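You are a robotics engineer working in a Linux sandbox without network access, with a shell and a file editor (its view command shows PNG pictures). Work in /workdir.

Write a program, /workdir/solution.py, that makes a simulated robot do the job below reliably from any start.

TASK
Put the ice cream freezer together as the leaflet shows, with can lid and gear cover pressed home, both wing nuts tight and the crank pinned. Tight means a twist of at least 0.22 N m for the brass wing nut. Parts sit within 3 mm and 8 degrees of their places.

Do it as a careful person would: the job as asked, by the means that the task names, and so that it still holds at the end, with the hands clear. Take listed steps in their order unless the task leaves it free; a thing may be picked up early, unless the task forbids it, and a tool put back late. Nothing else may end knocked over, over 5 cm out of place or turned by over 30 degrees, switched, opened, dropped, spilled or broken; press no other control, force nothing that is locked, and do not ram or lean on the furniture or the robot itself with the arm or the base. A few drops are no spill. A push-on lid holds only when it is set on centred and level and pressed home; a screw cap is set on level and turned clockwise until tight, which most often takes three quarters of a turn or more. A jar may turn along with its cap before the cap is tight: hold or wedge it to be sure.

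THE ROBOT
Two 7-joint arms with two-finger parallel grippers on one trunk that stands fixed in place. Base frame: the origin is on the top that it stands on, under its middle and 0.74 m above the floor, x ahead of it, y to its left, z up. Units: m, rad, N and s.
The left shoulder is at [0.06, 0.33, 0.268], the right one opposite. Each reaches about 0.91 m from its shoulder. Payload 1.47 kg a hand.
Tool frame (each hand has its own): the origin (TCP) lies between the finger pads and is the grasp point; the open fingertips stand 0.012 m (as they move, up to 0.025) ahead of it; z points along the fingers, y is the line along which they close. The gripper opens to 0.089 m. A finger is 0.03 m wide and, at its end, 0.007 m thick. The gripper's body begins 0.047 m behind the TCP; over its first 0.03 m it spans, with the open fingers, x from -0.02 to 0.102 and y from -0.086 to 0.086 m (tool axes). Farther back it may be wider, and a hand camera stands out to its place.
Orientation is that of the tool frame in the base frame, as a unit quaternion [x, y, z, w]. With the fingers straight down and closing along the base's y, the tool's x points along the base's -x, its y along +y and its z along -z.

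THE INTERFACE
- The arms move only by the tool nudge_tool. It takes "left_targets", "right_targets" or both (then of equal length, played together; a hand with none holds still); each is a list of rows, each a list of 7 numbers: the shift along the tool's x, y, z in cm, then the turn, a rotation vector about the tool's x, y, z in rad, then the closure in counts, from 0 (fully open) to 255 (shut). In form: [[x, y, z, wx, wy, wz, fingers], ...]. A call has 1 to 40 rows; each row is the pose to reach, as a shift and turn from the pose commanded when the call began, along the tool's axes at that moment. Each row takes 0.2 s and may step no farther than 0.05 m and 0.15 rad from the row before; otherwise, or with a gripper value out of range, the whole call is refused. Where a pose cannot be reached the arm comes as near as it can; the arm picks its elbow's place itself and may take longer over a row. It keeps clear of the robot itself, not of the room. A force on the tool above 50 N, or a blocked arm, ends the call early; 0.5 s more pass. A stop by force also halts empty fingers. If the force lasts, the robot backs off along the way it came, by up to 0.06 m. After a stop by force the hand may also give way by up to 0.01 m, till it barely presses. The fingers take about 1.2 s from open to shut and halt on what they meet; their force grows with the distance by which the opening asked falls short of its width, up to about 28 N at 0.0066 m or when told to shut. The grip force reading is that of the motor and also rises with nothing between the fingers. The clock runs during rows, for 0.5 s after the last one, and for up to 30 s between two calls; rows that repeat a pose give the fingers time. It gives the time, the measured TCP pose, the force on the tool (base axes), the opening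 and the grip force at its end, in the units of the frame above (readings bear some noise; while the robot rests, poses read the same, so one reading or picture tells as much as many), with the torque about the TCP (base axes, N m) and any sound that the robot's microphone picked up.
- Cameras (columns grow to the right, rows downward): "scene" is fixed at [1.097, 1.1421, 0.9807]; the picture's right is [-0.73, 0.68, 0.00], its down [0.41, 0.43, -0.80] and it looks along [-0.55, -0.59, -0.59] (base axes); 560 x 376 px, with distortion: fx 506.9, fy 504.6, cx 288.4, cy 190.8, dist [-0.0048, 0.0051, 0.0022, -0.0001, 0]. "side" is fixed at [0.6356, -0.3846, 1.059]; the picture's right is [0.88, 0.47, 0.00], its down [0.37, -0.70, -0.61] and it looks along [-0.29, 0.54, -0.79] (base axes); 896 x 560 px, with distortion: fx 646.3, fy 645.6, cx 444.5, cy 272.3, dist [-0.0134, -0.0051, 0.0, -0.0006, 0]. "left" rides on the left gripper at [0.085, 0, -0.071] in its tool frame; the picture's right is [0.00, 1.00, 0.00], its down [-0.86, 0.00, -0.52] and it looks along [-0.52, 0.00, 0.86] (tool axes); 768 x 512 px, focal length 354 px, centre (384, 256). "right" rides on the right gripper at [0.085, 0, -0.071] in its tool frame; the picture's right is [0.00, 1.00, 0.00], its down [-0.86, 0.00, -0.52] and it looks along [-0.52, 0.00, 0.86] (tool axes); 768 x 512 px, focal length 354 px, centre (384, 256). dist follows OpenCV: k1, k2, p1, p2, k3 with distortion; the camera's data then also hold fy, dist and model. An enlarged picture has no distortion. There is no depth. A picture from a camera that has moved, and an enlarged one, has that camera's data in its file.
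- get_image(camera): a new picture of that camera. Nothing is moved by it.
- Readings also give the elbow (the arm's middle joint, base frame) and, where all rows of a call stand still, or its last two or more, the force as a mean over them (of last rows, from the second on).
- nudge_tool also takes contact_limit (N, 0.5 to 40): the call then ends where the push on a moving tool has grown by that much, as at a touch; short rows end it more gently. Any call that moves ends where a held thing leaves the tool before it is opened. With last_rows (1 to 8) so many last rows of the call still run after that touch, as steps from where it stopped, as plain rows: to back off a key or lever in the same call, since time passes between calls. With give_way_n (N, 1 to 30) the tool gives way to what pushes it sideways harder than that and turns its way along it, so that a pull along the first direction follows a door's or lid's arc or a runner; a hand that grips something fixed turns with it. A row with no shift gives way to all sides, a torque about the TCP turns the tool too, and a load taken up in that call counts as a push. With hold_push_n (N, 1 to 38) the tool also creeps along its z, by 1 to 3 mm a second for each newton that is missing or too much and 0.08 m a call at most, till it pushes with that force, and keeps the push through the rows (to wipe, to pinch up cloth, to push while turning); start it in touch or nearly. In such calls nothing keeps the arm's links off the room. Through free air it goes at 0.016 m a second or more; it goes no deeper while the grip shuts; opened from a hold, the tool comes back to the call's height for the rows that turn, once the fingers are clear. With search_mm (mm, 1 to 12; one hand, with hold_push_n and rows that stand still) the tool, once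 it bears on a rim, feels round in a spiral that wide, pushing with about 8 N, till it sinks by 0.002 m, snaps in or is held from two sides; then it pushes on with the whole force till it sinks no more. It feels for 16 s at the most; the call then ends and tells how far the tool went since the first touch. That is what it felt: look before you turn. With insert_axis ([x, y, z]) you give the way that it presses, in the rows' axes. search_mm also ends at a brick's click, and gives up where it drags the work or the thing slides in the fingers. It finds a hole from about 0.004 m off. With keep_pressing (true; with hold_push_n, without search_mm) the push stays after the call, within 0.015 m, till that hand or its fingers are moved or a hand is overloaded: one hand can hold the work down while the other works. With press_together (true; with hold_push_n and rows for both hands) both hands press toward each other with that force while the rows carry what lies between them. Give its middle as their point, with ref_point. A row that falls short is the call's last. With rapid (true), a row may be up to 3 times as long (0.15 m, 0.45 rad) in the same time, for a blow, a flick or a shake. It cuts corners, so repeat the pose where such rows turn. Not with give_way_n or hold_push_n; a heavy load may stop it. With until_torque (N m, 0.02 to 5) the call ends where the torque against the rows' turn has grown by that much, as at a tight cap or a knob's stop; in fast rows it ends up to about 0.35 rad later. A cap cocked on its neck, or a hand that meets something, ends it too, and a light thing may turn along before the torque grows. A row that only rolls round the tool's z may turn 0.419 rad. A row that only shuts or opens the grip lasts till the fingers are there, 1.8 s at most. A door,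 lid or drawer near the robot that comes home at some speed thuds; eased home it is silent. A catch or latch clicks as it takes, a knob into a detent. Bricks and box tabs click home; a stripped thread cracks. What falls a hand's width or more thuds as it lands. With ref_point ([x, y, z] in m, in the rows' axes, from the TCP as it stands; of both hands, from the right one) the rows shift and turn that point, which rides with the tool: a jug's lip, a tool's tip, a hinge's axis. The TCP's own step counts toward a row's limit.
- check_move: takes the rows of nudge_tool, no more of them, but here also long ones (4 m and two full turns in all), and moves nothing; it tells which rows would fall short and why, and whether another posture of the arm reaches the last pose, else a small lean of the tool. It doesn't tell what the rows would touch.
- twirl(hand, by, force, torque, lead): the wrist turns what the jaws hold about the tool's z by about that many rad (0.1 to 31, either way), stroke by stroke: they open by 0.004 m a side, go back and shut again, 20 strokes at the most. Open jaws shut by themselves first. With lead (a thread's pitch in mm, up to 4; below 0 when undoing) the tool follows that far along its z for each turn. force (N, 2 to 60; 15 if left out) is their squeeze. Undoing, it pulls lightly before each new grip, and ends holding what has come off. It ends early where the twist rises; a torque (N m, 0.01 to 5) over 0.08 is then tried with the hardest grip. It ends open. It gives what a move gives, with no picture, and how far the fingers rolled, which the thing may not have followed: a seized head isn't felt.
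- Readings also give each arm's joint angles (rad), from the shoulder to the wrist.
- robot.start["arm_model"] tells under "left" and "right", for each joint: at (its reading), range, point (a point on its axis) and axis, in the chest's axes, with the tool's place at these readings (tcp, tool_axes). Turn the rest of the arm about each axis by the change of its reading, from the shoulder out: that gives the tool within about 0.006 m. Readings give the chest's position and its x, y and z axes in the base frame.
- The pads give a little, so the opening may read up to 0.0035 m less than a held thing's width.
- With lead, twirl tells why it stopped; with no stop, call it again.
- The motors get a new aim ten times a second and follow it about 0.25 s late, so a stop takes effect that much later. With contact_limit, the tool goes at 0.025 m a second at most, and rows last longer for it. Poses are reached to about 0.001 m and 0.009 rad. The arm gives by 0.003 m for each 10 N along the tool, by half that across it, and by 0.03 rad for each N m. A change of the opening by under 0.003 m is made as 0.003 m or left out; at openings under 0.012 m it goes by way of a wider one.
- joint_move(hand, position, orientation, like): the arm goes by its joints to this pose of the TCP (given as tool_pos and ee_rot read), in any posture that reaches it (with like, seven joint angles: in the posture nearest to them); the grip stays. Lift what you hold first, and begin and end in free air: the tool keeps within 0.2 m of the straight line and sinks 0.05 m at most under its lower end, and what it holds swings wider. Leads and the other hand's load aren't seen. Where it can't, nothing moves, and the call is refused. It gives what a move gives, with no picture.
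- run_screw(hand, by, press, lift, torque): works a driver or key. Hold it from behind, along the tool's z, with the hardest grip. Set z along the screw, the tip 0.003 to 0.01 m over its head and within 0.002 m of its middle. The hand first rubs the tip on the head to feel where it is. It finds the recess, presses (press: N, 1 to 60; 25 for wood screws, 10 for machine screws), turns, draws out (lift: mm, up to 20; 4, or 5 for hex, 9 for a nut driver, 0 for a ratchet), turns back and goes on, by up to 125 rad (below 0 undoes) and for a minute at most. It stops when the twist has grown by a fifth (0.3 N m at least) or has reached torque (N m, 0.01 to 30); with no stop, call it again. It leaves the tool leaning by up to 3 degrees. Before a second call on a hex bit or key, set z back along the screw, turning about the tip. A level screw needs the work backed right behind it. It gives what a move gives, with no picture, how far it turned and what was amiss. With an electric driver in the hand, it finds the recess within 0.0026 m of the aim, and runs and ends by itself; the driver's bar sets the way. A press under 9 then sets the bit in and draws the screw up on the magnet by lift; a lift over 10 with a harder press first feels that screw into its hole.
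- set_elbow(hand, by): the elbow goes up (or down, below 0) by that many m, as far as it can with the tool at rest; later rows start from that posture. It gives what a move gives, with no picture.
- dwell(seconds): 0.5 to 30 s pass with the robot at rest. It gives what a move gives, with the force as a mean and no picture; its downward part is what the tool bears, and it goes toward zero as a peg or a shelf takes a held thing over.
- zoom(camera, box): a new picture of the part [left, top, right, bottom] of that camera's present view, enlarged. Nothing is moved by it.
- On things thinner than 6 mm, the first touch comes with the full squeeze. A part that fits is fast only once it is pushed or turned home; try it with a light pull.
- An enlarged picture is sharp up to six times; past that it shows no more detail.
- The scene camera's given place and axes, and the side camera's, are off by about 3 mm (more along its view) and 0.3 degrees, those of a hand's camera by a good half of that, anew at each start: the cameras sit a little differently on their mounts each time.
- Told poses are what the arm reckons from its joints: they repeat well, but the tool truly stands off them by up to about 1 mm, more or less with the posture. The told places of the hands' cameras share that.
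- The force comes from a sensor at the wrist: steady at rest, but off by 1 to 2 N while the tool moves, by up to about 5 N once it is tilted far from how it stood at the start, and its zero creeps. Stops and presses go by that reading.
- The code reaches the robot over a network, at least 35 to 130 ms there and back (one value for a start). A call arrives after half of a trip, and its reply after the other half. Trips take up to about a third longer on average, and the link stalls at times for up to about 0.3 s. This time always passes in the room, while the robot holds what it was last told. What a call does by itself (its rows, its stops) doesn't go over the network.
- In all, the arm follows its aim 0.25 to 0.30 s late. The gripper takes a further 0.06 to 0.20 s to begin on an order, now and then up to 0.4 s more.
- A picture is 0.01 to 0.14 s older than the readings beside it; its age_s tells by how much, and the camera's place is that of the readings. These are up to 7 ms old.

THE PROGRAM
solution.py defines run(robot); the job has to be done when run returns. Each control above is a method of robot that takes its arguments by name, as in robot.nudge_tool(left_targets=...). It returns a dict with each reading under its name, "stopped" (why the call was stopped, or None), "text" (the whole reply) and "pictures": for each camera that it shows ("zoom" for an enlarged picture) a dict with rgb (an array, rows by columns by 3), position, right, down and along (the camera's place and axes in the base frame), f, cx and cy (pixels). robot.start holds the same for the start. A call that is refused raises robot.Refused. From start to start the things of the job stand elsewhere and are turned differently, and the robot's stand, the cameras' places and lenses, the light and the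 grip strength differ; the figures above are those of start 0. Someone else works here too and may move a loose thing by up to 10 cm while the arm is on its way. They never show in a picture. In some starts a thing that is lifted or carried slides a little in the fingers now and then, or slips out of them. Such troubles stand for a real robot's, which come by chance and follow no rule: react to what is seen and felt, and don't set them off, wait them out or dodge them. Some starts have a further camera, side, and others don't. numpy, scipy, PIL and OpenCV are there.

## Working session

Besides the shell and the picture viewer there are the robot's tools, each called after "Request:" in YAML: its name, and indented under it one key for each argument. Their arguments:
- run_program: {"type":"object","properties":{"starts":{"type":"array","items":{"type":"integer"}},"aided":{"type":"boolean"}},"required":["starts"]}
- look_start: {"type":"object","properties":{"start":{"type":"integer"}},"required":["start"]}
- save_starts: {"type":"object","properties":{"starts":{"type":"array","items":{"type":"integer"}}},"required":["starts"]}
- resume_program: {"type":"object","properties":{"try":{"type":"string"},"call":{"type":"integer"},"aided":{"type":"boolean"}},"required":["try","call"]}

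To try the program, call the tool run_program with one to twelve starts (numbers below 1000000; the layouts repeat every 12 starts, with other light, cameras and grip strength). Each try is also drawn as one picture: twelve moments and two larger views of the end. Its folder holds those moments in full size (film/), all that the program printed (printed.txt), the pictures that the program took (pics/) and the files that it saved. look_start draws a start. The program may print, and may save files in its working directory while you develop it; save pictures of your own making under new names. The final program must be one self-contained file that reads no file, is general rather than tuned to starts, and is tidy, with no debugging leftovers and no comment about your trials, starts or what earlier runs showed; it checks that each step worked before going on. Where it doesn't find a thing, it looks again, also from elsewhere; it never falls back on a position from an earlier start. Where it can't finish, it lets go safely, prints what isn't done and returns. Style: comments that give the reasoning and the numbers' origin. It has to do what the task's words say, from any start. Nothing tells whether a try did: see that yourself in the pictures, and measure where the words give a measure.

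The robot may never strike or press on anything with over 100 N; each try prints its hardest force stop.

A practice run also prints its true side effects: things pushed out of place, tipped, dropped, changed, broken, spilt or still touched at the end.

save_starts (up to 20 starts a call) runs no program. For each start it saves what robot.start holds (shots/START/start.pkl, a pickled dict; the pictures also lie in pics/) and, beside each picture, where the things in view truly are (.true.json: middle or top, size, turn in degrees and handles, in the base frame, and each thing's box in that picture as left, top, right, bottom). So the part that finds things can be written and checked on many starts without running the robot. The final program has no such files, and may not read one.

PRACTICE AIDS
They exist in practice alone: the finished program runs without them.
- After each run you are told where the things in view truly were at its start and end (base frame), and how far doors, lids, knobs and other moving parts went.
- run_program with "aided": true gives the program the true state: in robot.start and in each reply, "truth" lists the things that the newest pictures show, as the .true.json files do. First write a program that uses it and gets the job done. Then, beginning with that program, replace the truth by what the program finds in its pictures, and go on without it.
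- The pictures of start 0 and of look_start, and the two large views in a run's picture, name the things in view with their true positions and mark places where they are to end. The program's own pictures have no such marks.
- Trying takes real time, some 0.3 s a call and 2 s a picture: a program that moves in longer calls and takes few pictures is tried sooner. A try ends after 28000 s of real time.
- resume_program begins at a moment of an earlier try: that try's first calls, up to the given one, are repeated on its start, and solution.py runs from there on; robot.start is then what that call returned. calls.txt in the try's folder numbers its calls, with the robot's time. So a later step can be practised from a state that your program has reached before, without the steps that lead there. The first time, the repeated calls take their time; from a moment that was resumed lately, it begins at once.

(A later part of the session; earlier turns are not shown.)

```bash
cd /workdir; cat src/j_fit.py dev/x1.py dev/x3.py dev/trace.py dev/off.py
```

```text
    # -- fitting -----------------------------------------------------------

    def line_up(self, arm):
        """Bring the held part before its seat and measure both.

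        Returns the seat, the way out of it and how far the dasher's shaft leans off that way.
        """
        name, part = arm.held, PARTS[arm.held]
        visit = Planner(self, name).seat(arm, self.as_held(arm))
        if visit is None:
            raise Trouble(f'the {name} cannot be fitted as it is held')
        relative = inv(self.places[part.base]) @ visit.tool @ arm.hold
        arm.travel(visit.posture)
        views = self.sight(arm, part.base, part.marks, [apply(self.places['dasher'], SHAFT_END)] if part.threaded else [])
        base, lean = self.places[part.base], np.zeros(3)
        seat = base @ relative
        if part.threaded:
            self.places['dasher'], _ = self.measure(arm, 'dasher', views, (.0007, .0007, .0005, .012, .012, .02), pivot=0 * EZ)
            lean = (apply(self.places['dasher'], SHAFT_END.mean(0)) - seat[:3, 3]) * (1, 1, 0)
        return seat, base[:3, :3] @ unit(part.way_in), lean

    def insert(self, arm, seat, way, lean):
        """Move the held part into its seat until it touches; returns how far it is short of it."""
        entry = PARTS[arm.held].entry

        def tool(short):
            # Once the shaft is 5 mm in the hole, the part draws it to the middle.
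            return move(*way * short + lean * np.interp(entry - short, (.005, .012), (1, 0))) @ seat @ inv(arm.hold)

        arm.glide(tool(entry + .012), spin=.06)
        self.inspect(arm)
        arm.glide(tool(entry + .004), step=.003, spin=.02)
        shorts = [entry + .004]
        while shorts[-1] > -.006:           # slowly wherever it may touch
            shorts.append(shorts[-1] - (.004 if .022 < shorts[-1] < entry - .018 else .0012))
        arm.play([tool(short) for short in shorts], contact_limit=5)
        return way @ ((arm.pose @ arm.hold)[:3, 3] - seat[:3, 3])

    def press(self, arm):
        """Press a lid or cover home: push fits take up to 35 N."""
        reply = arm.play([arm.aim] * 15, hold_push_n=38)
        arm.glide(arm.aim @ move(z=-.001))
        return 'heard' in reply['text']

    def mount(self, arm):
        """Fit the held part and let go of it."""
        name, part = arm.held, PARTS[arm.held]
        for _ in range(3):
            seat, way, lean = self.line_up(arm)
            short = self.insert(arm, seat, way, lean)
            if short < part.slack:
                break
            arm.glide(move(*way * (norm(part.way_in) - short)) @ arm.aim, step=.004)
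        else:
            raise Trouble(f'the {name} does not go in')
        if name in ('lid', 'cover'):
            self.press(arm)
        if name.startswith('nut'):
            self.screw(arm, seat)
        self.release(arm, part.let_go)
        self.locate(arm, name)

    def install(self, name):
        for _ in range(4):
            try:
                self.mount(next((arm for arm in self.arms if arm.held), None) or self.bring(name))
                return
            except Lost as lost:
                print(lost)
                self.find(lost.name)
        raise Trouble(f'the {name} cannot be fitted')
class Stop(Exception): pass
def screw(self,arm,seat):
    checkpoint(self,'nuton'); peek(arm,'nuton'); raise Stop
Job.screw=screw
def run(robot):
    job=Job(robot)
    for arm in job.arms: arm.calibrate()
    job.survey(); checkpoint(job,'survey')
    try:
        for name in ORDER: job.install(name)
    except Stop: pass
def run(robot):
    job=restore(robot,BLOB); arm=next(a for a in job.arms if a.held); name=arm.held
    nut=arm.pose@arm.hold; low=move(z=.2105-nut[2,3])@arm.aim
    q0=arm.chain.solve(low@inv(arm.pose)@arm.chain.pose(arm.joints),arm.joints[None],8)[0][0]
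    def spin(by,step,**k):
        return arm.play([arm.aim@turn(EZ*a) for a in np.linspace(0,by,int(abs(by)/step)+2)[1:]],**k)
    for stroke in range(18):
        r=spin(math.pi,.4 if stroke<8 else .15,hold_push_n=3,until_torque=.1); log(arm.joints)
        if r['stopped']:
            for k in range(12):
                spin(.04,.05); 
                if abs(arm.read('ft_torque')[2])>.34: break
            break
        job.places[name]=nut; arm.held=None; arm.jaws(.056)
        if stroke%3==0:
            T,q=job.measure(arm,name,[job.snap(arm,apply(nut,SHAPES[name].faces.reshape(-1,3)))],(.0003,.0003,.002,.005,.005,.2)); nut=T; log('Z',(T[:3,3]*1e3).round(2),rotvec(T)/DEG)
        arm._swing(arm.joints,q0); arm.jaws(0)
    arm.play([arm.aim]*5); arm.held=None; arm.jaws(.056)
    job.places[name]=move(*nut[:2,3],.21)@turn(EZ*heading(arm.pose[:3,0]))
    T,q=job.measure(arm,name,[job.snap(arm,apply(nut,SHAPES[name].faces.reshape(-1,3)))],(.0003,.0003,.002,.005,.005,.2)); log('Z',(T[:3,3]*1e3).round(2),rotvec(T)/DEG)
    job.places[name]=T; arm.glide(arm.aim@move(z=-.07)); checkpoint(job,'afternut1')
# development only: log of calls and fits, overlays, checkpoints
LOG=open('log.txt','w') if __name__!='offline' else None
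class Dev: calls=0; fits=0; job=None; t0=time.time()
def log(*a):
    s=' '.join(f'{x:.4g}' if isinstance(x,float) else str(x) for x in a)
    if LOG: LOG.write(s+'\n'); LOG.flush()
    else: print(s)
def overlay(shape,T,view,guess=None):
    im=np.ascontiguousarray(view.rgb[...,::-1]).copy()
    for P,c in((guess,(255,0,255)),(T,(0,255,0))):
        if P is None: continue
        for u,v in view.project(apply(P,outline(shape,P,view,250)[0])): cv2.circle(im,(int(round(u*16)),int(round(v*16))),14,c,-1,cv2.LINE_AA,4)
    return im
_fit=fit
def fit(shape,guess,views,spread,**k):
    T,q=_fit(shape,guess,views,spread,**k)
    name=next((n for n,s in SHAPES.items() if s is shape),'fingers').split()[0]
    piv=k.get('pivot'); piv=shape.middle if piv is None else piv; ax=k.get('axes',np.eye(3))
    who=sys._getframe(2 if sys._getframe(1).f_code.co_name=='measure' else 1).f_code.co_name
    if sys._getframe(1).f_code.co_name=='detect': return T,q
    Dev.fits+=1
    log(f'  fit#{Dev.fits} {who} {name} n={len(views)} q={q.round(2)} d=',((apply(T,piv)-apply(guess,piv))@ax*1e3).round(2),'r=',(rotvec(T@inv(guess))@ax/DEG).round(2))
    if LOG and views:
        ims=[overlay(shape,T,v) for v in views]; h=max(i.shape[0] for i in ims); ims=[cv2.resize(i,(768,512)) for i in ims]+[np.zeros((512,768,3),np.uint8)]*(len(ims)%2 if len(ims)>1 else 0)
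        cv2.imwrite(f'f{Dev.fits:03d}_{name}.jpg',ims[0] if len(ims)==1 else np.vstack([np.hstack(ims[i:i+2]) for i in range(0,len(ims),2)]))
        pickle.dump(dict(name=name,who=who,guess=guess,T=T,q=q,spread=spread,k=k,views=[pack(v) for v in views]),open(f'f{Dev.fits:03d}.pkl','wb'))
    return T,q
import sys
_call=Job.call
def call(self,name,**a):
    Dev.job=self
    try: r=_call(self,name,**a)
    except self.robot.Refused as e: log('REFUSED',name,e); raise
    Dev.calls+=1
    if name not in('zoom','get_image','check_move'):
        side=a.get('hand') or('left' if 'left_targets' in a else 'right'); f=sys._getframe(1)
        while f.f_code.co_name in('play','glide','_swing','_carry','<genexpr>'): f=f.f_back
        extra=[l for l in r['text'].split('\n') if l and not l.startswith(('time_s','left_','right_','chest','hardest','stops so','truth','left joints','right joints'))]
        opts={k:v for k,v in a.items() if k not in('left_targets','right_targets','position','orientation','like','hand')}
        log(f'{Dev.calls} t={r["time_s"]:.1f} {f.f_code.co_name} {side[0]}',(np.array(r[side+'_tool_pos'])*1e3).round(1),'F',np.array(r[side+'_wrist_force']).round(1),'M',np.array(r[side+'_ft_torque']).round(3),f'w={r[side+"_width"]*1e3:.1f}',opts or '',' | '.join(extra)[:330])
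        if name=='joint_move' and np.abs(np.array(r[side+'_joint angles'])-a['like']).max()>.1: log('   JOINTS',np.array(r[side+'_joint angles']),'asked',np.array(a['like']))
    return r
Job.call=call
def checkpoint(job,tag):
    if not LOG: return
    st={k:v for k,v in job.robot.start.items()}
    pickle.dump(dict(calls=Dev.calls,start=st,state={k:v for k,v in job.state.items() if k!='pictures'},job={k:v for k,v in job.__dict__.items() if k not in('robot','state','arms','left','right')},
        arms=[{k:(v if k!='grip' or v is None else v.__dict__) for k,v in a.__dict__.items() if k not in('job','other','chain')} for a in job.arms]),open(f'ck_{tag.replace(" ","")}.pkl','wb'))
    log(f'== checkpoint {tag} call {Dev.calls} wall {time.time()-Dev.t0:.0f}s')
class Proxy:
    def __init__(s,robot,start): s._r=robot; s.start=start
    def __getattr__(s,n): return getattr(s._r,n)
def restore(robot,blob):
    import base64,zlib
    ck=pickle.loads(zlib.decompress(base64.b64decode(blob)))
    for p in ck['start']['pictures'].values(): p['rgb']=np.zeros(p['rgb'],np.uint8)
    job=Job(Proxy(robot,ck['start'])); job.__dict__.update(ck['job']); job.state=robot.start; Dev.calls=ck['calls']
    for a,d in zip(job.arms,ck['arms']):
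        a.__dict__.update(d)
        if d.get('grip'): a.grip=Grip(**d['grip'])
    return job
_detect=Job.detect
def detect(self,name,views,*a):
    t=time.time(); r=_detect(self,name,views,*a)
    log('  detect',name,len(views),r,(apply(self.places[name],SHAPES[name].middle)*1e3).round(0) if r else '','%.1fs'%(time.time()-t))
    if LOG and (a or not r): pickle.dump(dict(name=name,views=[pack(v) for v in views],box=a,places=dict(self.places)),open(f'det{Dev.calls}_{name[:5].strip()}.pkl','wb'))
    return r
Job.detect=detect
def peek(arm,tag,*a):
    cv2.imwrite(f'p_{tag}.jpg',arm.picture(*a).rgb[...,::-1])

_insert=Job.insert
def insert(self,arm,seat,way,lean):
    r=_insert(self,arm,seat,way,lean); log('SHORT',arm.held,r*1e3,'lean',(lean*1e3).round(1)); return r
Job.insert=insert
_install=Job.install
def install(self,name):
    log('#### INSTALL',name); _install(self,name); b=PARTS[name].base
    T=inv(self.places[b])@self.places[name]; log('RESULT',name,'in',b,(T[:3,3]*1e3).round(1),(rotvec(T)/DEG).round(1)); checkpoint(self,'after'+name)
Job.install=install
_plan=Planner.plan
def plan(self):
    t=time.time(); c,take,stop=_plan(self); log('PLAN',self.name,'cost %.1f'%c,take.arm.side,'grip',self.part.grips.index(take.grip),'stop',stop is not None and (stop[:3,3]*1e3).round(),'%.1fs'%(time.time()-t)); return c,take,stop
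Planner.plan=plan
def print(*a,**k):
    import builtins; builtins.print(*a,**k)
    if LOG: log('PRINT',*a)
import os,sys
os.chdir('/tmp')
__name__='offline'
exec(open('/workdir/solution.py').read()); exec(open('/workdir/dev/fake.py').read())
def offline(path):
    import base64,zlib
    ck=pickle.load(open(path,'rb'))
    for pic in ck['start']['pictures'].values(): pic['rgb']=pic['rgb'].shape
    r=Fake(0); job=restore(r,base64.b64encode(zlib.compress(pickle.dumps(ck)))); job.state=ck['state']; r.st=dict(ck['state']); r.aim={a.side:a.aim for a in job.arms}
    return job
```

```bash
cd /workdir; cat src/c_vision.py src/c_wsearch.py
```

```text
# ---------------------------------------------------------------------------
# Vision: the edges of a shape are laid onto the edges in a picture
# ---------------------------------------------------------------------------

class View:
    """A picture with its camera's pose (x right, y down, z along)."""

    def __init__(self, picture, pose=None):
        if pose is None:
            pose = move(*picture['position'])
            axes = np.array([picture['right'], picture['down'], picture['along']]).T
            pose[:3, :3] = Rotation.from_matrix(axes).as_matrix()
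        self.place(pose)
        self.f = picture['f']
        self.centre = np.array([picture['cx'], picture['cy']]) - .5
        self.rgb = np.asarray(picture['rgb'])[..., :3]
        self.size = np.array(self.rgb.shape[1::-1])
        self.blockers = []                  # shapes with their poses that may hide things
        self.robot = np.zeros((0, 4))       # the robot as balls
        self._known = {}

    @property
    def paints(self):
        if 'paints' not in self._known:
            self._known['paints'] = paints(self.rgb)
        return self._known['paints']

    def among(self, things):
        """The same view, with more shapes that may be in the way."""
        view = copy.copy(self)
        view.blockers = self.blockers + things
        return view

    def place(self, pose):
        self.pose, self.eye = pose, pose[:3, 3]

    def depth(self, points):
        return (points - self.eye) @ self.pose[:3, 2]

    def project(self, points):
        p = (points - self.eye) @ self.pose[:3, :3]
        return self.centre + self.f * p[..., :2] / np.maximum(p[..., 2:], 1e-3)

    def ray(self, pixels):
        p = (np.asarray(pixels, float) - self.centre) / self.f
        return np.concatenate([p, np.ones_like(p[..., :1])], -1) @ self.pose[:3, :3].T

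    def inside(self, pixels, rim=2):
        return ((pixels >= rim) & (pixels <= self.size - 1 - rim)).all(-1)

    def sees(self, points, others=()):
        """Which points are in the picture and not behind a blocker or one of others."""
        seen = self.inside(self.project(points)) & (self.depth(points) > .02)
        rays = unit(points - self.eye)
        middles, radii = self.robot[:, :3] - self.eye, self.robot[:, 3]
        along = rays @ middles.T
        seen &= ~((along ** 2 > norm(middles) ** 2 - radii ** 2) & (along > radii + .02)
                  & (along < norm(points - self.eye)[:, None] - radii)).any(1)
        for shape, T in [*others, *self.blockers]:
            k = seen & (norm(np.cross(rays, apply(T, shape.middle) - self.eye)) < shape.radius)
            if k.any():
                back = inv(T)
                seen[k] = ~hidden(apply(back, points[k]), apply(back, self.eye), shape.faces)
        return seen

    def slopes(self, blur):
        """The colour slopes along u and v after a blur of so many pixels, scaled to the height of a step."""
        blur = round(1.4 ** round(math.log(max(blur, 1), 1.4)), 2)
        if blur not in self._known:
            # The root evens out the contrast of dark and bright paint.
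            soft = cv2.GaussianBlur(np.sqrt(self.rgb.astype(np.float32) + 8) * 16, (0, 0), blur)
            gain = math.hypot(blur, .8) * 2.5 / 8
            self._known[blur] = [cv2.Sobel(soft, -1, *order, scale=gain) for order in ((1, 0), (0, 1))]
        return self._known[blur]

    def contrast(self, pixels, normals, blur):
        """The colour step across normals at pixels, less half of that along them."""
        u, v = (np.ascontiguousarray(pixels[..., i], np.float32) for i in (0, 1))
        du, dv = (cv2.remap(s, u, v, cv2.INTER_LINEAR) for s in self.slopes(blur))
        nu, nv = normals[..., :1].astype(np.float32), normals[..., 1:].astype(np.float32)
        return np.maximum(norm(du * nu + dv * nv) - .5 * norm(du * nv - dv * nu), 0)


def outline(shape, T, view, count):
    """About count points on the shape's visible edges and the edges' directions, in its own frame."""
    eye = apply(inv(T), view.eye)
    facing = np.einsum('ijk,ik->ij', shape.sides, eye - shape.ends[:, 0]) > 0
    ends = shape.ends[(facing[:, 0] != facing[:, 1]) | (facing.any(1) & shape.sharp)]
    ends = ends[(view.depth(apply(T, ends)) > .02).all(1)]
    if not len(ends):
        return np.zeros((0, 3)), np.zeros((0, 3))
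    pixels = view.project(apply(T, ends))
    run = np.r_[0, np.cumsum(norm(pixels[:, 1] - pixels[:, 0]) + 1e-6)]
    at = np.arange(1, run[-1], max(2.5, run[-1] / (8 * count)))
    k = np.searchsorted(run, at) - 1
    along = ends[k, 1] - ends[k, 0]
    points = ends[k, 0] + along * ((at - run[k]) / (run[k + 1] - run[k]))[:, None]
    k = np.flatnonzero(view.inside(view.project(apply(T, points))))
    k = k[::max(1, len(k) // (2 * count))]
    k = k[view.sees(apply(T, points[k]), [(shape, T)])]
    return points[k], unit(along[k])


class Edges:
    """A shape's edge points as one view shows them at the pose T."""

    def __init__(self, view, T, points, along, pivot):
        self.view = view
        self.points = apply(T, points)
        self.pixels = view.project(self.points)
        tangent = unit(view.project(apply(T, points + along * 1e-4)) - self.pixels)
        self.normals = tangent[:, ::-1] * (1, -1)
        self.scale = view.f / view.depth(self.points)
        # Pixels across the edge for each m of shift and each rad of turn about pivot.
        lean = -np.einsum('ij,ij->i', self.normals, self.pixels - view.centre) / view.f
        way = np.c_[self.normals, lean] @ view.pose[:3, :3].T * self.scale[:, None]
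        self.jacobian = np.c_[way, np.cross(self.points - pivot, way)]

    def score(self, steps, pivot, blur):
        """For each trial step, the sum over the points of how clear an edge lies under them (0 to 1)."""
        k = slice(None, None, max(1, len(self.points) // 150))
        turns = Rotation.from_rotvec(steps[:, 3:]).as_matrix()
        points = (self.points[k] - pivot) @ turns.transpose(0, 2, 1) + (pivot + steps[:, None, :3])
        step = self.view.contrast(self.view.project(points), self.normals[k], blur)
        return (step / (step + 25)).mean(1) * len(self.points)

    def nearest(self, reach, blur):
        """For each point, the offset in pixels of the best edge within reach, and its contrast."""
        offsets = np.linspace(-1, 1, 25) * reach
        step = self.view.contrast(self.pixels[:, None] + offsets[:, None] * self.normals[:, None],
                                  self.normals[:, None], blur)
        left, mid, right = step[:, :-2], step[:, 1:-1], step[:, 2:]
        merit = ((mid > left) & (mid >= right)) * mid / (mid + 25) * (1 - .7 * (offsets[1:-1] / reach) ** 2)
        i, k = np.arange(len(step)), merit.argmax(1)
        left, mid, right = left[i, k], mid[i, k], right[i, k]
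        fine = np.clip(.5 * (right - left) / np.maximum(2 * mid - left - right, 1e-6), -.5, .5)
        return offsets[k + 1] + fine * reach / 12, mid * (merit[i, k] > 0)


def fit(shape, guess, views, spread, axes=np.eye(3), pivot=None, count=250):
    """Refine a shape's pose; returns it and, for each view, the share of its edge points that lie on edges.

    spread tells how far off the guess may be: three shifts along axes and three turns
    about them at pivot (a point of the shape). Trial poses are drawn in ever narrower
    clouds to get near, then robust least squares settle on the nearest edges.
    """
    rng = np.random.default_rng(0)
    pivot = apply(guess, shape.middle if pivot is None else pivot)
    basis = np.kron(np.eye(2), axes) * np.asarray(spread)
    state = np.zeros(6)

    def pose():
        return displaced(guess, basis @ state, pivot)

    def trace():
        found = [(view, outline(shape, pose(), view, count)) for view in views]
        return [(view, points) for view, points in found if len(points[0]) > 8]

    def edges(lines):
        return [Edges(view, pose(), *points, pivot + (basis @ state)[:3]) for view, points in lines]

    lines = trace()
    if not lines:
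        return guess, np.zeros(len(views))
    cloud = np.eye(6)
    for _ in range(7):
        now = edges(lines)
        widths = [np.median(norm(e.jacobian @ basis @ cloud)) for e in now]
        if max(widths) < 1.5:
            break
        trials = rng.normal(size=(900, 6)) @ cloud.T * rng.choice([.5, 1, 1.5], (900, 1))
        trials[0] = 0
        score = sum(e.score(trials @ basis.T, pivot + (basis @ state)[:3], min(width / 4, 8))
                    for e, width in zip(now, widths)) / sum(len(e.points) for e in now)
        best = trials[np.argsort(.001 * norm(state + trials) ** 2 - score)[:30]]
        state = state + best[:8].mean(0)
        cloud = np.linalg.cholesky(.7 * np.cov(best.T) + .12 * cloud @ cloud.T + 1e-12 * np.eye(6))
    for reach in (8, 6, 4, 3, 2.5, 2.5):
        if reach in (8, 3):
            lines = trace()
            if not lines:
                return guess, np.zeros(len(views))
        now = edges(lines)
        # Reach is meant for an enlarged picture, at some 10 pixels a mm.
        reaches = [reach * np.clip(np.median(e.scale) * MM / 10, .45, 1) for e in now]
        found = [e.nearest(r, max(1, r / 4)) for e, r in zip(now, reaches)]
        offset, contrast = (np.concatenate(x) for x in zip(*found))
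        width = np.concatenate([np.full(len(e.points), r / 3) for e, r in zip(now, reaches)])
        A = np.concatenate([e.jacobian for e in now]) @ basis
        step = np.zeros(6)
        for _ in range(5):
            # Neighbouring points err together, so ten of them count as one.
            weight = contrast / (contrast + 25) / (1 + ((offset - A @ step) / width) ** 2) ** 2 / width ** 2 / 10
            step = np.linalg.solve((A.T * weight) @ A + np.eye(6), (A.T * weight) @ offset - state)
        state = state + step
    hits = (contrast > 10) & (np.abs(offset - A @ step) < 2.2 * width)
    shares = dict(zip((e.view for e in now), map(np.mean, np.split(hits, np.cumsum([len(e.points) for e in now])[:-1]))))
    return pose(), np.array([shares.get(view, 0) for view in views])


# ---------------------------------------------------------------------------
# Search: all views are laid onto level layers, and a thing's top view is slid over them
# ---------------------------------------------------------------------------

PAINTS = ['green', 'red', 'brass', 'steel', 'wood']


def paints(rgb):
    """How much each pixel looks like each of the paints, from 0 to 1.

    The ratios green/red and blue/green are taken relative to those of the table's wood,
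    which removes brightness and colour cast. The bounds were read off close-ups of the parts.
    """
    logs = np.log(cv2.GaussianBlur(rgb.astype(np.float32), (0, 0), .7) + 8)
    a, b = logs[..., 1] - logs[..., 0], logs[..., 2] - logs[..., 1]
    wood = (np.abs(a + .27) < .16) & (np.abs(b + .42) < .2) & (logs[..., 1] > 4.1)
    a, b = (x - (np.median(x[wood]) if wood.mean() > .08 else usual) for x, usual in ((a, -.27), (b, -.41)))

    def ramp(x, low, high):
        return np.clip((x - low) / (high - low), 0, 1)

    green = ramp(a - .6 * np.maximum(b, 0), .15, .3)
    found = [green, ramp(np.minimum(b, 0) - a, .15, .35),
             ramp(1.5 * np.minimum(a, 0) - np.maximum(a - .2, 0) - b, .12, .3),
             ramp(np.minimum(b, 2.5 * a), .12, .28) * (1 - green)]
    return np.stack(found + [1 - np.max(found, 0)], -1).astype(np.float32)


def uncovered(view):
    """The picture's pixels that show neither the robot nor a blocker."""
    mask = np.ones(view.rgb.shape[:2], np.uint8)
    for shape, T in view.blockers:
        faces = apply(T, shape.faces)
        for face in view.project(faces[(view.depth(faces) > .005).all(1)]):
            cv2.fillConvexPoly(mask, np.clip(face, -9999, 9999).astype(np.int32), 0)
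    for ball in view.robot[view.depth(view.robot[:, :3]) > view.robot[:, 3] + .02]:
        cv2.circle(mask, view.project(ball[:3]).astype(int).tolist(), int(view.f * ball[3] / view.depth(ball[:3])), 0, -1)
    return cv2.erode(mask, np.ones((3, 3), np.uint8)).astype(np.float32)


class Layers:
    """The paints and edges that the views show, on average, in each cell of a level layer."""

    def __init__(self, views, low, high, cell):
        self.grid = np.mgrid[low[0]:high[0]:cell, low[1]:high[1]:cell, 0:1][..., 0].transpose(1, 2, 0).astype(np.float32)
        self.sources, self.known = [], {}
        for view in views:
            blur = max(.3 * cell * view.f / view.eye[2] * view.pose[2, 2] ** 2, .3)
            tone = np.sqrt(view.rgb.astype(np.float32) + 8) * 16
            self.sources.append((view, uncovered(view), *(cv2.GaussianBlur(x, (0, 0), blur) for x in (tone, view.paints))))

    def at(self, z):
        """Seven maps: the five paints, and the edges' strength times cosine and sine of twice their normal's heading."""
        if z not in self.known:
            total, weights = np.zeros((*self.grid.shape[:2], 7), np.float32), .2
            points = self.grid + np.float32(z * EZ)
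            for view, mask, tone, paint in self.sources:
                pixels = view.project(points).astype(np.float32)
                weight = cv2.remap(mask, pixels, None, cv2.INTER_NEAREST) * (view.depth(points) > .05)
                if weight.any():
                    flat = cv2.remap(tone, pixels, None, cv2.INTER_LINEAR)
                    dx, dy = (cv2.Sobel(flat, -1, *order, scale=1 / 4) for order in ((0, 1), (1, 0)))
                    xx, xy, yy = (np.einsum('ijk,ijk->ij', p, q) for p, q in ((dx, dx), (dx, dy), (dy, dy)))
                    edges = np.stack([xx - yy, 2 * xy], -1) / (xx + yy + 20 ** 2)[..., None]
                    weight = cv2.erode(weight.astype(np.float32), np.ones((3, 3), np.uint8))[..., None]
                    total += weight * np.concatenate([cv2.remap(paint, pixels, None, cv2.INTER_LINEAR), edges], -1)
                    weights = weights + weight
            self.known[z] = np.ascontiguousarray(cv2.GaussianBlur(total / weights, (0, 0), .6).transpose(2, 0, 1))
        return self.known[z]


def top_view(shape, rest, cell):
    """What marks a resting shape from above: points on its paints, on the table round it and on its edges."""
    lens = dict(rgb=np.zeros((1, 1, 3)), f=4000, cx=1000, cy=1000)
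    view = View(lens, move(*apply(rest, shape.middle) + 2 * EZ) @ turn(EX * math.pi))
    view.size = np.array([2000, 2000])

    def plain(points, count):
        """Some of the points that can be seen from most sides."""
        seen = sum(~hidden(points, apply(inv(rest), view.eye + side), shape.faces) for side in (0, EX, EY, -EX, -EY))
        k = np.flatnonzero(seen >= 4)
        return np.random.default_rng(0).permutation(k)[:count]

    points, faces = shape.cloud()
    up = np.flatnonzero((shape.normals[faces] @ rest[2, :3] > .4) & np.isin(shape.colours[faces], PAINTS))
    up = up[::len(up) // 1500 + 1]
    marks = []
    for paint in sorted(set(shape.colours[faces[up]])):
        some = points[up[shape.colours[faces[up]] == paint]]
        marks.append((PAINTS.index(paint), apply(rest, some[plain(some, 30)])))
    marks = [(paint, some) for paint, some in marks if len(some) > 3]
    edge, along = outline(shape, rest, view, 200)
    k = plain(edge, 70)
    edge, along = apply(rest, edge[k]), along[k] @ rest[:3, :3].T
    rim = edge + np.cross(unit(along * (1, 1, 0)), EZ) * (.004 + 1.5 * cell) * np.array([1, -1])[:, None, None]
    rim = rim.reshape(-1, 3)
    rim = rim[cKDTree(apply(rest, points)[:, :2]).query(rim[:, :2])[0] > .003 + cell][:40]
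    return marks, rim, edge, np.arctan2(along[:, 1], along[:, 0]) + math.pi / 2


def search(shape, rests, twins, views, low, high):
    """The likeliest poses of a shape between the corners low and high, as (score, pose), best first."""
    cell = float(np.clip(shape.radius / 22, .0028, .012))
    pad = int(shape.radius / cell) + 5
    layers = Layers(views, np.subtract(low[:2], pad * cell), np.add(high[:2], pad * cell), cell)
    rows, columns = np.array(layers.grid.shape[:2]) - 2 * pad
    peaks = []
    for rest in rests:
        rest = move(*-apply(rest, shape.middle) * (1, 1, 0)) @ rest
        marks, rim, edge, normals = top_view(shape, rest, cell)
        own = [paint for paint, _ in marks if PAINTS[paint] != 'wood']
        period = 2 * math.pi / (len(twins) if abs(rest[2, 2]) > .99 else 1)
        steps = 1 if period < 1 else int(period * min(shape.radius / cell, 20) / 1.7) + 1
        for yaw in np.linspace(0, period, steps, endpoint=False):
            terms = [(paint, some, 1 / len(marks)) for paint, some in marks]
            terms += [(paint, rim, -.7 / len(own)) for paint in own]
            terms += [(5, edge, 2 * np.cos(2 * (normals + yaw))), (6, edge, 2 * np.sin(2 * (normals + yaw)))]
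            score = np.zeros((rows, columns), np.float32)
            for feature, points, weight in terms:
                cells = np.round(apply(turn(EZ * yaw), points) / (cell, cell, 2.5 * cell)).astype(int) + (pad, pad, 0)
                for (i, j, k), w in zip(cells, np.broadcast_to(weight, len(points)) / max(len(points), 1)):
                    score += np.float32(w) * layers.at(k * 2.5 * cell)[feature, i:i + rows, j:j + columns]
            for _ in range(3):
                i, j = np.unravel_index(score.argmax(), score.shape)
                peaks.append((float(score[i, j]), move(*layers.grid[i + pad, j + pad]) @ turn(EZ * yaw) @ rest))
                cv2.circle(score, (int(j), int(i)), pad // 2, -9, -1)
    probe, chosen = shape.cloud()[0][::20], []
    for score, T in sorted(peaks, key=lambda peak: -peak[0]):
        if len(chosen) < 5 and all(norm(apply(T, probe) - apply(U, probe)).mean() > .35 * shape.radius for _, U in chosen):
            chosen.append((score, T))
    return chosen


def painted(shape, T, views):
    """How much of the shape's upper side shows its paint, averaged over its paints other than wood."""
    points, faces = shape.cloud()
    shares = []
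    for k, paint in enumerate(PAINTS[:-1]):
        up = np.flatnonzero((shape.colours[faces] == paint) & (shape.normals[faces] @ T[2, :3] > .4))
        some = apply(T, points[up[::len(up) // 150 + 1]])
        values = [view.paints[(*np.round(view.project(some[view.sees(some, [(shape, T)])])).astype(int).T[::-1], k)]
                  for view in views]
        if sum(map(len, values)) > 3:
            shares.append(np.concatenate(values).mean())
    return float(np.mean(shares)) if shares else 0.0


def clearest(shape, T, views, count):
    """The views that show most of the shape's edges, by their length in pixels."""
    def length(view):
        return len(outline(shape, T, view, 400)[0])
    lengths = {view: length(view) for view in views if view.inside(view.project(apply(T, shape.middle)), -150)}
    return [view for view in sorted(lengths, key=lengths.get, reverse=True)[:count] if lengths[view] > 12]
```

```bash
cd /workdir; cat dev/common.py dev/fake.py dev/feas.py; ls runs runs/022_start7; cat runs/022_start7/log.txt | cut -c1-220 | head -90
```

```text
def true_places(truth):
    P={}
    for t in truth:
        n=t['name']; c=np.array(t['centre']); Y=turn(EZ*t['yaw']*DEG); base=move(c[0],c[1],0)
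        if n=='ice cream tub': P['tub']=base@Y@turn(-EZ*90*DEG)
        elif n=='gear frame': P['frame']=base@Y@turn(-EZ*90*DEG)@move(y=-.053)
        elif n=='ice cream dasher': P['dasher']=move(*c)@Y@turn(EY*90*DEG)@turn(EZ*45*DEG)@move(z=-.103)
        elif n=='freezer crank': P['crank']=move(*c)@Y@turn(-EZ*90*DEG)@turn(EY*90*DEG)@move(y=-.0297,z=.040)
        elif n=='brass wing nut': P['nut 2' if 'nut 1' in P else 'nut 1']=move(*c)@Y@turn(EX*90*DEG)@move(z=-.012)
        elif n=='leaflet': P['leaflet']=base@Y@turn(-EZ*90*DEG)@move(x=.0965)
        else:
            k={'cream can':'can','cream can lid':'lid','bevel gear':'gear','gear cover':'cover','crank pin':'pin','pin block':'block'}.get(n)
            if k: P[k]=base@Y
    return P
import json, pickle, time, os
np.set_printoptions(precision=3,suppress=True,linewidth=170)
def ortho(T):
    T=np.array(T,float); T[:3,:3]=Rotation.from_matrix(T[:3,:3]).as_matrix(); return T
def layout_of(start):
    t=true_places(start['truth'])
    return min(LAYOUTS,key=lambda s:sum(norm(np.array(LAYOUTS[s][k])[:2,3]-t[k][:2,3]) for k in t if k[:3]!='nut' and k not in('leaflet','block')))
def aid(job,s=None):
    s=layout_of(job.robot.start) if s is None else s
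    job.places={k:ortho(T) for k,T in LAYOUTS[s].items()}
    job.take_stock()
    return s
def skey(s): return next((n for n,x in SHAPES.items() if x is s),None) or next(w/1000 for w in range(90) if hand_shape(round(w/1000,3)) is s)
def pack(v): return dict(png=cv2.imencode('.png',v.rgb)[1],pose=v.pose,f=v.f,centre=v.centre,robot=v.robot,blockers=[(skey(s),P) for s,P in v.blockers])
def unpack(d):
    v=View(dict(rgb=cv2.imdecode(d['png'],1),f=d['f'],cx=d['centre'][0]+.5,cy=d['centre'][1]+.5),d['pose']); v.robot=d['robot']
    v.blockers=[(SHAPES[k] if isinstance(k,str) else hand_shape(round(k,3)),P) for k,P in d['blockers']]; return v
import pickle
class Fake:
    class Refused(Exception): pass
    def __init__(s,n):
        s.start=pickle.load(open(f'/workdir/shots/{n}/start.pkl','rb')); s.st=dict(s.start); s.ch={k:Chain(s.start,k) for k in('left','right')}; s.t=0; s.calls=0
        s.aim={k:s.ch[k].pose(np.array(s.st[k+'_joint angles'])) for k in s.ch}
        for k in s.ch: s.set(k,np.array(s.st[k+'_joint angles']))
        s.start=dict(s.st)
    def set(s,h,q):
        T=s.ch[h].pose(q); s.st=dict(s.st); s.st[h+'_joint angles']=q; s.st[h+'_tool_pos']=T[:3,3]; s.st[h+'_ee_rot']=Rotation.from_matrix(T[:3,:3]).as_quat(); s.st['time_s']=s.t; s.st['stopped']=None; s.calls+=1
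    def joint_move(s,hand,position,orientation,like):
        s.t+=.8+1.1*np.abs(np.array(like)-s.st[hand+'_joint angles']).max(); s.set(hand,np.array(like)); s.aim[hand]=s.ch[hand].pose(np.array(like)); return s.st
    def nudge_tool(s,**k):
        for h in s.ch:
            rows=k.get(h+'_targets')
            if not rows: continue
            q=np.array(s.st[h+'_joint angles'])
            for r in rows:
                T=s.aim[h]@move(*np.array(r[:3])/100)@turn(r[3:6]); Q,ok=s.ch[h].solve(T,q[None],10); q=Q[0]; s.t+=.2
                if not ok[0]: print('FAKE: row not reached',h,q)
            s.aim[h]=T; s.t+=.5; s.set(h,q); s.st[h+'_width']=float(np.interp(rows[-1][6],(0,64,128,169,201,255),(OPEN,.0668,.0439,.03,.0187,0)))
        return s.st
    def get_image(s,camera): s.t+=2; return {'pictures':{camera:s.start['pictures'][camera]}}
    def zoom(s,camera,box): s.t+=2; return {'pictures':{'zoom':s.start['pictures'][camera]}}
import sys
exec(open('/workdir/solution.py').read()); exec(open('/workdir/dev/fake.py').read())
ORDER=['can','dasher','lid','frame','nut 1','nut 2','gear','cover','crank','pin']
d,rot=float(sys.argv[1]),float(sys.argv[2])
for n in map(int,sys.argv[3:]):
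    job=Job(Fake(n)); job.places={k:np.array(T) for k,T in LAYOUTS[n%12].items()}; job.take_stock()
    tub=job.places['tub']
    if n not in(6,9): job.places['tub']=move(d*.85,-d*.52)@tub@at(by=rot)
    job.choose_rests()
    for a in job.arms: job.robot.set(a.side,a.rest)
    job.state=job.robot.st
    out=f'{n}: rest gaps {[float(a.room().arm_gap(a.rest[None])[0].round(3)) for a in job.arms]} '
    for name in ORDER:
        t=time.time(); P=Planner(job,name)
        seats=[(P._once(P.seat,a,g)) for a in job.arms for g in P.part.grips if g.final]
        sb=best(seats)
        if sb is None: out+=f'| {name} NO SEAT '
        else:
            try:
                c,take,stop=P.plan(); out+=f'| {name} {take.arm.side[0]}{P.part.grips.index(take.grip)} d{P.depth} {c:.1f} ({take.cost:.1f}/{sb.arm.side[0]}{sb.cost:.1f}) {time.time()-t:.0f}s '
            except Trouble: out+=f'| {name} NO TAKE {time.time()-t:.0f}s '
        job.places[name]=job.places['tub']@PARTS[name].seats[0]@(at(z=-6) if name[:3]=='nut' else at())
    print(out,flush=True)
runs:
002_start6
003_start9
005_start0
006_start0
007_start0
008_start6
009_start10
010_start12
010_start13
010_start14
010_start15
010_start16
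010_start17
010_start18
010_start19
010_start20
010_start21
010_start22
010_start23
011_start10
012_start10
013_start10
014_start10
015_start10
016_start10
017_start10
018_start10
019_start10
020_start0
020_start2
020_start4
020_start7
021_start7
022_start7

runs/022_start7:
calls.txt
ck_afternut1.pkl
f001.pkl
f001_nut.jpg
f002.pkl
f002_nut.jpg
f003.pkl
f003_nut.jpg
f004.pkl
f004_nut.jpg
f005.pkl
f005_nut.jpg
film
film.png
log.txt
pics
printed.txt
solution.py
242 t=402.2 spin l [171.6 189.1 244.7] F [-0.1  0.   0.4] M [-0.12  0.01 -0.04] w=18.0 {'hold_push_n': 3, 'until_torque': 0.1} 
[ 1.763 -1.353 -0.483  2.744 -0.489  1.702 -1.888]
243 t=403.6 jaws l [171.7 189.2 244.5] F [-0.1  0.   0.3] M [-0.01 -0.02 -0.02] w=56.0  
  fit#1 run nut n=1 q=[0.74] d= [-0.17 -0.29 -0.79] r= [ 0.07 -0.19  0.49]
Z [171.8  189.06 217.44] [  0.148  -0.382 -18.134]
245 t=407.3 run l [172.4 189.2 238.1] F [-0.2  0.3  0.2] M [-0.05 -0.02 -0.03] w=56.0  
246 t=408.5 jaws l [171.5 189.1 237.9] F [-2.5 -0.9  0.9] M [-0.06  0.02 -0.04] w=16.4  stopped in row 1 (left hand): the held thing left the tool; the commanded pose is now the measured one
247 t=411.9 spin l [171.3 189.  236.9] F [-0.5 -0.2  0.5] M [-0.01  0.01  0.01] w=16.8 {'hold_push_n': 3, 'until_torque': 0.1} 
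[ 1.723 -1.354 -0.483  2.773 -0.485  1.674 -1.916]
248 t=413.2 jaws l [171.3 189.  236.8] F [-0.2  0.1  0.4] M [-0.02 -0.02 -0.03] w=55.6  
249 t=416.7 run l [172.2 189.2 238.2] F [0.  0.2 0.8] M [-0.04  0.01 -0.03] w=55.6  
250 t=418.3 jaws l [172.1 188.8 238.5] F [-1.2 -1.1  0.3] M [-0.03 -0.02 -0.02] w=16.8  
251 t=421.6 spin l [171.  189.  237.4] F [-5.2 -1.5  2.5] M [-0.02  0.01  0.01] w=16.8 {'hold_push_n': 3, 'until_torque': 0.1} 
[ 1.723 -1.349 -0.485  2.768 -0.482  1.674 -1.92 ]
252 t=423.6 jaws l [171.  189.  237.4] F [0.  0.  0.5] M [ 0.   -0.01 -0.03] w=55.6  
253 t=427.1 run l [172.  189.2 238.1] F [0.  0.1 0.5] M [-0.01  0.01 -0.02] w=55.6  
254 t=428.7 jaws l [171.7 189.  238.2] F [-1.  -0.6  0.8] M [-0.03  0.05 -0.01] w=16.8  
255 t=431.8 spin l [171.  189.5 237.2] F [-4.8 -1.4  2.7] M [0.04 0.19 0.01] w=16.8 {'hold_push_n': 3, 'until_torque': 0.1} 
[ 1.726 -1.356 -0.487  2.772 -0.483  1.676 -1.92 ]
256 t=433.8 jaws l [171.  189.5 237.1] F [0.  0.2 0.5] M [-0.02  0.01 -0.03] w=55.6  
  fit#2 run nut n=1 q=[0.72] d= [-0.03  0.13 -2.13] r= [-0.07 -0.   20.33]
Z [171.76 189.2  215.31] [ 0.144 -0.362  2.196]
258 t=437.4 run l [172.1 188.9 238.3] F [-0.2  0.3  0.3] M [-0.05 -0.03 -0.04] w=55.6  
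259 t=439.2 jaws l [172.1 189.1 238.1] F [-0.2  0.   0.4] M [-0.07  0.05 -0.01] w=16.8  
260 t=442.1 spin l [170.6 189.4 236.9] F [-5.  -0.9  2.3] M [0.13 0.17 0.01] w=16.8 {'hold_push_n': 3, 'until_torque': 0.1} 
[ 1.717 -1.353 -0.482  2.773 -0.48   1.672 -1.925]
261 t=443.9 jaws l [170.7 189.4 236.9] F [-0.1 -0.1  0.2] M [ 0.02  0.   -0.02] w=55.6  
262 t=447.4 run l [172.4 189.  237.8] F [-0.2  0.   0.6] M [ 0.01 -0.02 -0.02] w=55.6  
263 t=449.4 jaws l [172.6 189.  237.8] F [0.8 1.4 0.5] M [-0.01  0.   -0.03] w=16.8  
264 t=453.2 spin l [169.9 189.9 236.9] F [-6.4  3.1  2.7] M [0.04 0.21 0.  ] w=16.8 {'hold_push_n': 3, 'until_torque': 0.1} 
[ 1.721 -1.351 -0.48   2.772 -0.478  1.676 -1.918]
265 t=455.0 jaws l [169.9 190.  236.9] F [0.  0.  0.3] M [-0.01  0.   -0.02] w=56.0  
266 t=458.5 run l [172.6 189.  238. ] F [0.  0.  0.4] M [ 0.02  0.01 -0.03] w=56.0  
267 t=460.1 jaws l [172.  189.2 238.1] F [0.2 0.2 0.3] M [ 0.01  0.06 -0.02] w=16.8  
268 t=463.4 spin l [170.3 189.7 237.1] F [-8.5 -0.2  2.4] M [ 0.14  0.16 -0.01] w=16.8 {'hold_push_n': 3, 'until_torque': 0.1} 
[ 1.719 -1.347 -0.483  2.77  -0.478  1.676 -1.923]
269 t=465.2 jaws l [170.3 189.7 237.1] F [0.1 0.1 0.3] M [-0.01  0.03 -0.03] w=56.0  
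  fit#3 run nut n=1 q=[0.72] d= [-0.04  0.03 -2.34] r= [-0.05  0.05 -0.02]
Z [171.71 189.22 212.97] [ 0.094 -0.314  2.173]
271 t=468.9 run l [172.4 189.  237.8] F [0.1 0.  0.4] M [ 0.    0.02 -0.01] w=56.0  
272 t=470.9 jaws l [171.5 189.2 237.7] F [-1.8 -0.8  0.6] M [ 0.    0.05 -0.02] w=16.8  
273 t=474.3 spin l [170.3 189.3 236.8] F [-5.9 -0.6  4.2] M [0.08 0.21 0.01] w=16.8 {'hold_push_n': 3, 'until_torque': 0.1} 
[ 1.719 -1.353 -0.482  2.773 -0.48   1.672 -1.911]
274 t=476.1 jaws l [170.3 189.3 236.8] F [ 0.1 -0.1  0.5] M [ 0.02  0.02 -0.03] w=56.0  
275 t=479.7 run l [172.2 189.4 238.2] F [0.2 0.2 0.6] M [-0.03  0.04 -0.02] w=56.0  
276 t=481.4 jaws l [172.1 189.1 238.1] F [-1.3 -1.5  0.3] M [-0.05  0.06 -0.02] w=16.8  
277 t=488.2 spin l [170.2 189.5 236.9] F [-7.3 -0.7  0.7] M [0.06 0.11 0.01] w=16.8 {'hold_push_n': 3, 'until_torque': 0.1} 
[ 1.723 -1.349 -0.483  2.77  -0.478  1.676 -1.915]
278 t=490.0 jaws l [170.2 189.5 236.9] F [0.2 0.1 0.4] M [ 0.    0.04 -0.02] w=56.0  
279 t=493.5 run l [172.  188.9 238. ] F [-0.2  0.2  0.7] M [-0.03  0.   -0.01] w=56.0  
280 t=495.3 jaws l [172.  188.9 238.2] F [-1.4 -0.9  0.6] M [-0.1  -0.01 -0.02] w=16.8  
281 t=500.1 spin l [169.8 189.8 237.1] F [-7.7 -0.7  2.8] M [0.17 0.15 0.  ] w=16.8 {'hold_push_n': 3, 'until_torque': 0.1} 
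[ 1.726 -1.353 -0.483  2.772 -0.48   1.677 -1.915]
282 t=501.9 jaws l [169.7 189.8 237.1] F [0.2 0.  0.4] M [ 0.02  0.01 -0.02] w=56.0  
  fit#4 run nut n=1 q=[0.72] d= [-0.08 -0.05 -2.11] r= [0.02 0.04 0.48]
Z [171.62 189.18 210.85] [ 0.119 -0.278  2.651]
284 t=505.5 run l [171.9 189.3 238.1] F [0.3 0.4 0.6] M [-0.05  0.05 -0.02] w=56.0  
285 t=507.1 jaws l [171.7 189.2 238.3] F [-0.7 -0.5  0.7] M [-0.02  0.05  0.01] w=16.8  
286 t=511.9 spin l [169.8 189.6 237.2] F [-7.5  0.2  2.9] M [0.12 0.18 0.  ] w=16.8 {'hold_push_n': 3, 'until_torque': 0.1} 
[ 1.726 -1.354 -0.483  2.772 -0.48   1.677 -1.916]
287 t=513.9 jaws l [169.8 189.6 237.2] F [-0.1  0.1  0.4] M [-0.01 -0.01 -0.03] w=56.0  
288 t=517.4 run l [172.1 189.3 238.5] F [-0.2  0.   0.4] M [ 0.   -0.02 -0.02] w=56.0  
289 t=519.1 jaws l [172.1 189.1 238.3] F [-1.   0.6  0.8] M [-0.02 -0.04 -0.03] w=16.8  
290 t=525.9 spin l [169.7 189.3 237.4] F [-7.6  0.4  2.6] M [0.15 0.16 0.01] w=16.8 {'hold_push_n': 3, 'until_torque': 0.1} 
[ 1.721 -1.347 -0.48   2.77  -0.476  1.674 -1.916]
291 t=527.7 jaws l [169.7 189.3 237.3] F [ 0.1 -0.1  0.5] M [ 0.03  0.02 -0.02] w=56.0  
292 t=531.2 run l [172.4 189.3 237.8] F [0.2 0.2 0. ] M [-0.02  0.02 -0.02] w=56.0  
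293 t=532.8 jaws l [171.9 188.9 238.6] F [-1.8 -1.9  0.6] M [-0.01  0.05  0.01] w=16.8  
294 t=534.3 spin l [171.7 188.6 238.4] F [0.1 0.1 0.5] M [-0.13  0.05 -0.15] w=16.8 {'hold_push_n': 3, 'until_torque': 0.1} stopped in row 5 (left hand): the torque grew by the amount asked; the commanded pose is now the
[ 0.934 -1.152 -0.017  2.805 -0.021  1.478  0.148]
295 t=535.1 spin l [171.6 188.7 238.4] F [-0.5  0.3  0.9] M [0.05 0.12 0.2 ] w=16.8  
296 t=535.8 spin l [171.6 188.7 238.4] F [ 0.  -0.4  0.5] M [0.08 0.   0.23] w=16.8  
297 t=536.6 spin l [171.6 188.7 238.4] F [-0.5  0.5  0.3] M [-0.09 -0.12  0.21] w=16.8  
298 t=537.4 spin l [171.6 188.7 238.4] F [-0.5  0.3  0.3] M [-0.1  -0.13  0.27] w=16.8  
299 t=538.2 spin l [171.6 188.6 238.4] F [-1.2 -0.1  0.7] M [-0.05 -0.13  0.41] w=16.8  
300 t=539.8 run l [171.6 188.7 238.4] F [-0.3 -0.2  0.5] M [-0.08  0.    0.31] w=16.8  
301 t=541.2 jaws l [171.6 188.7 238.4] F [0.1 0.  0.3] M [ 0.02  0.01 -0.01] w=56.0  
  fit#5 run nut n=1 q=[0.69] d= [-0.23 -0.13  0.47] r= [ 0.07  0.04 23.3 ]
Z [171.37 189.07 210.47] [  0.038   0.071 -32.907]
303 t=542.5 run l [171.1 189.4 308.4] F [-0.4 -0.3  0.3] M [ 0.04 -0.05 -0.02] w=56.0  
== checkpoint afternut1 call 303 wall 288s
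```

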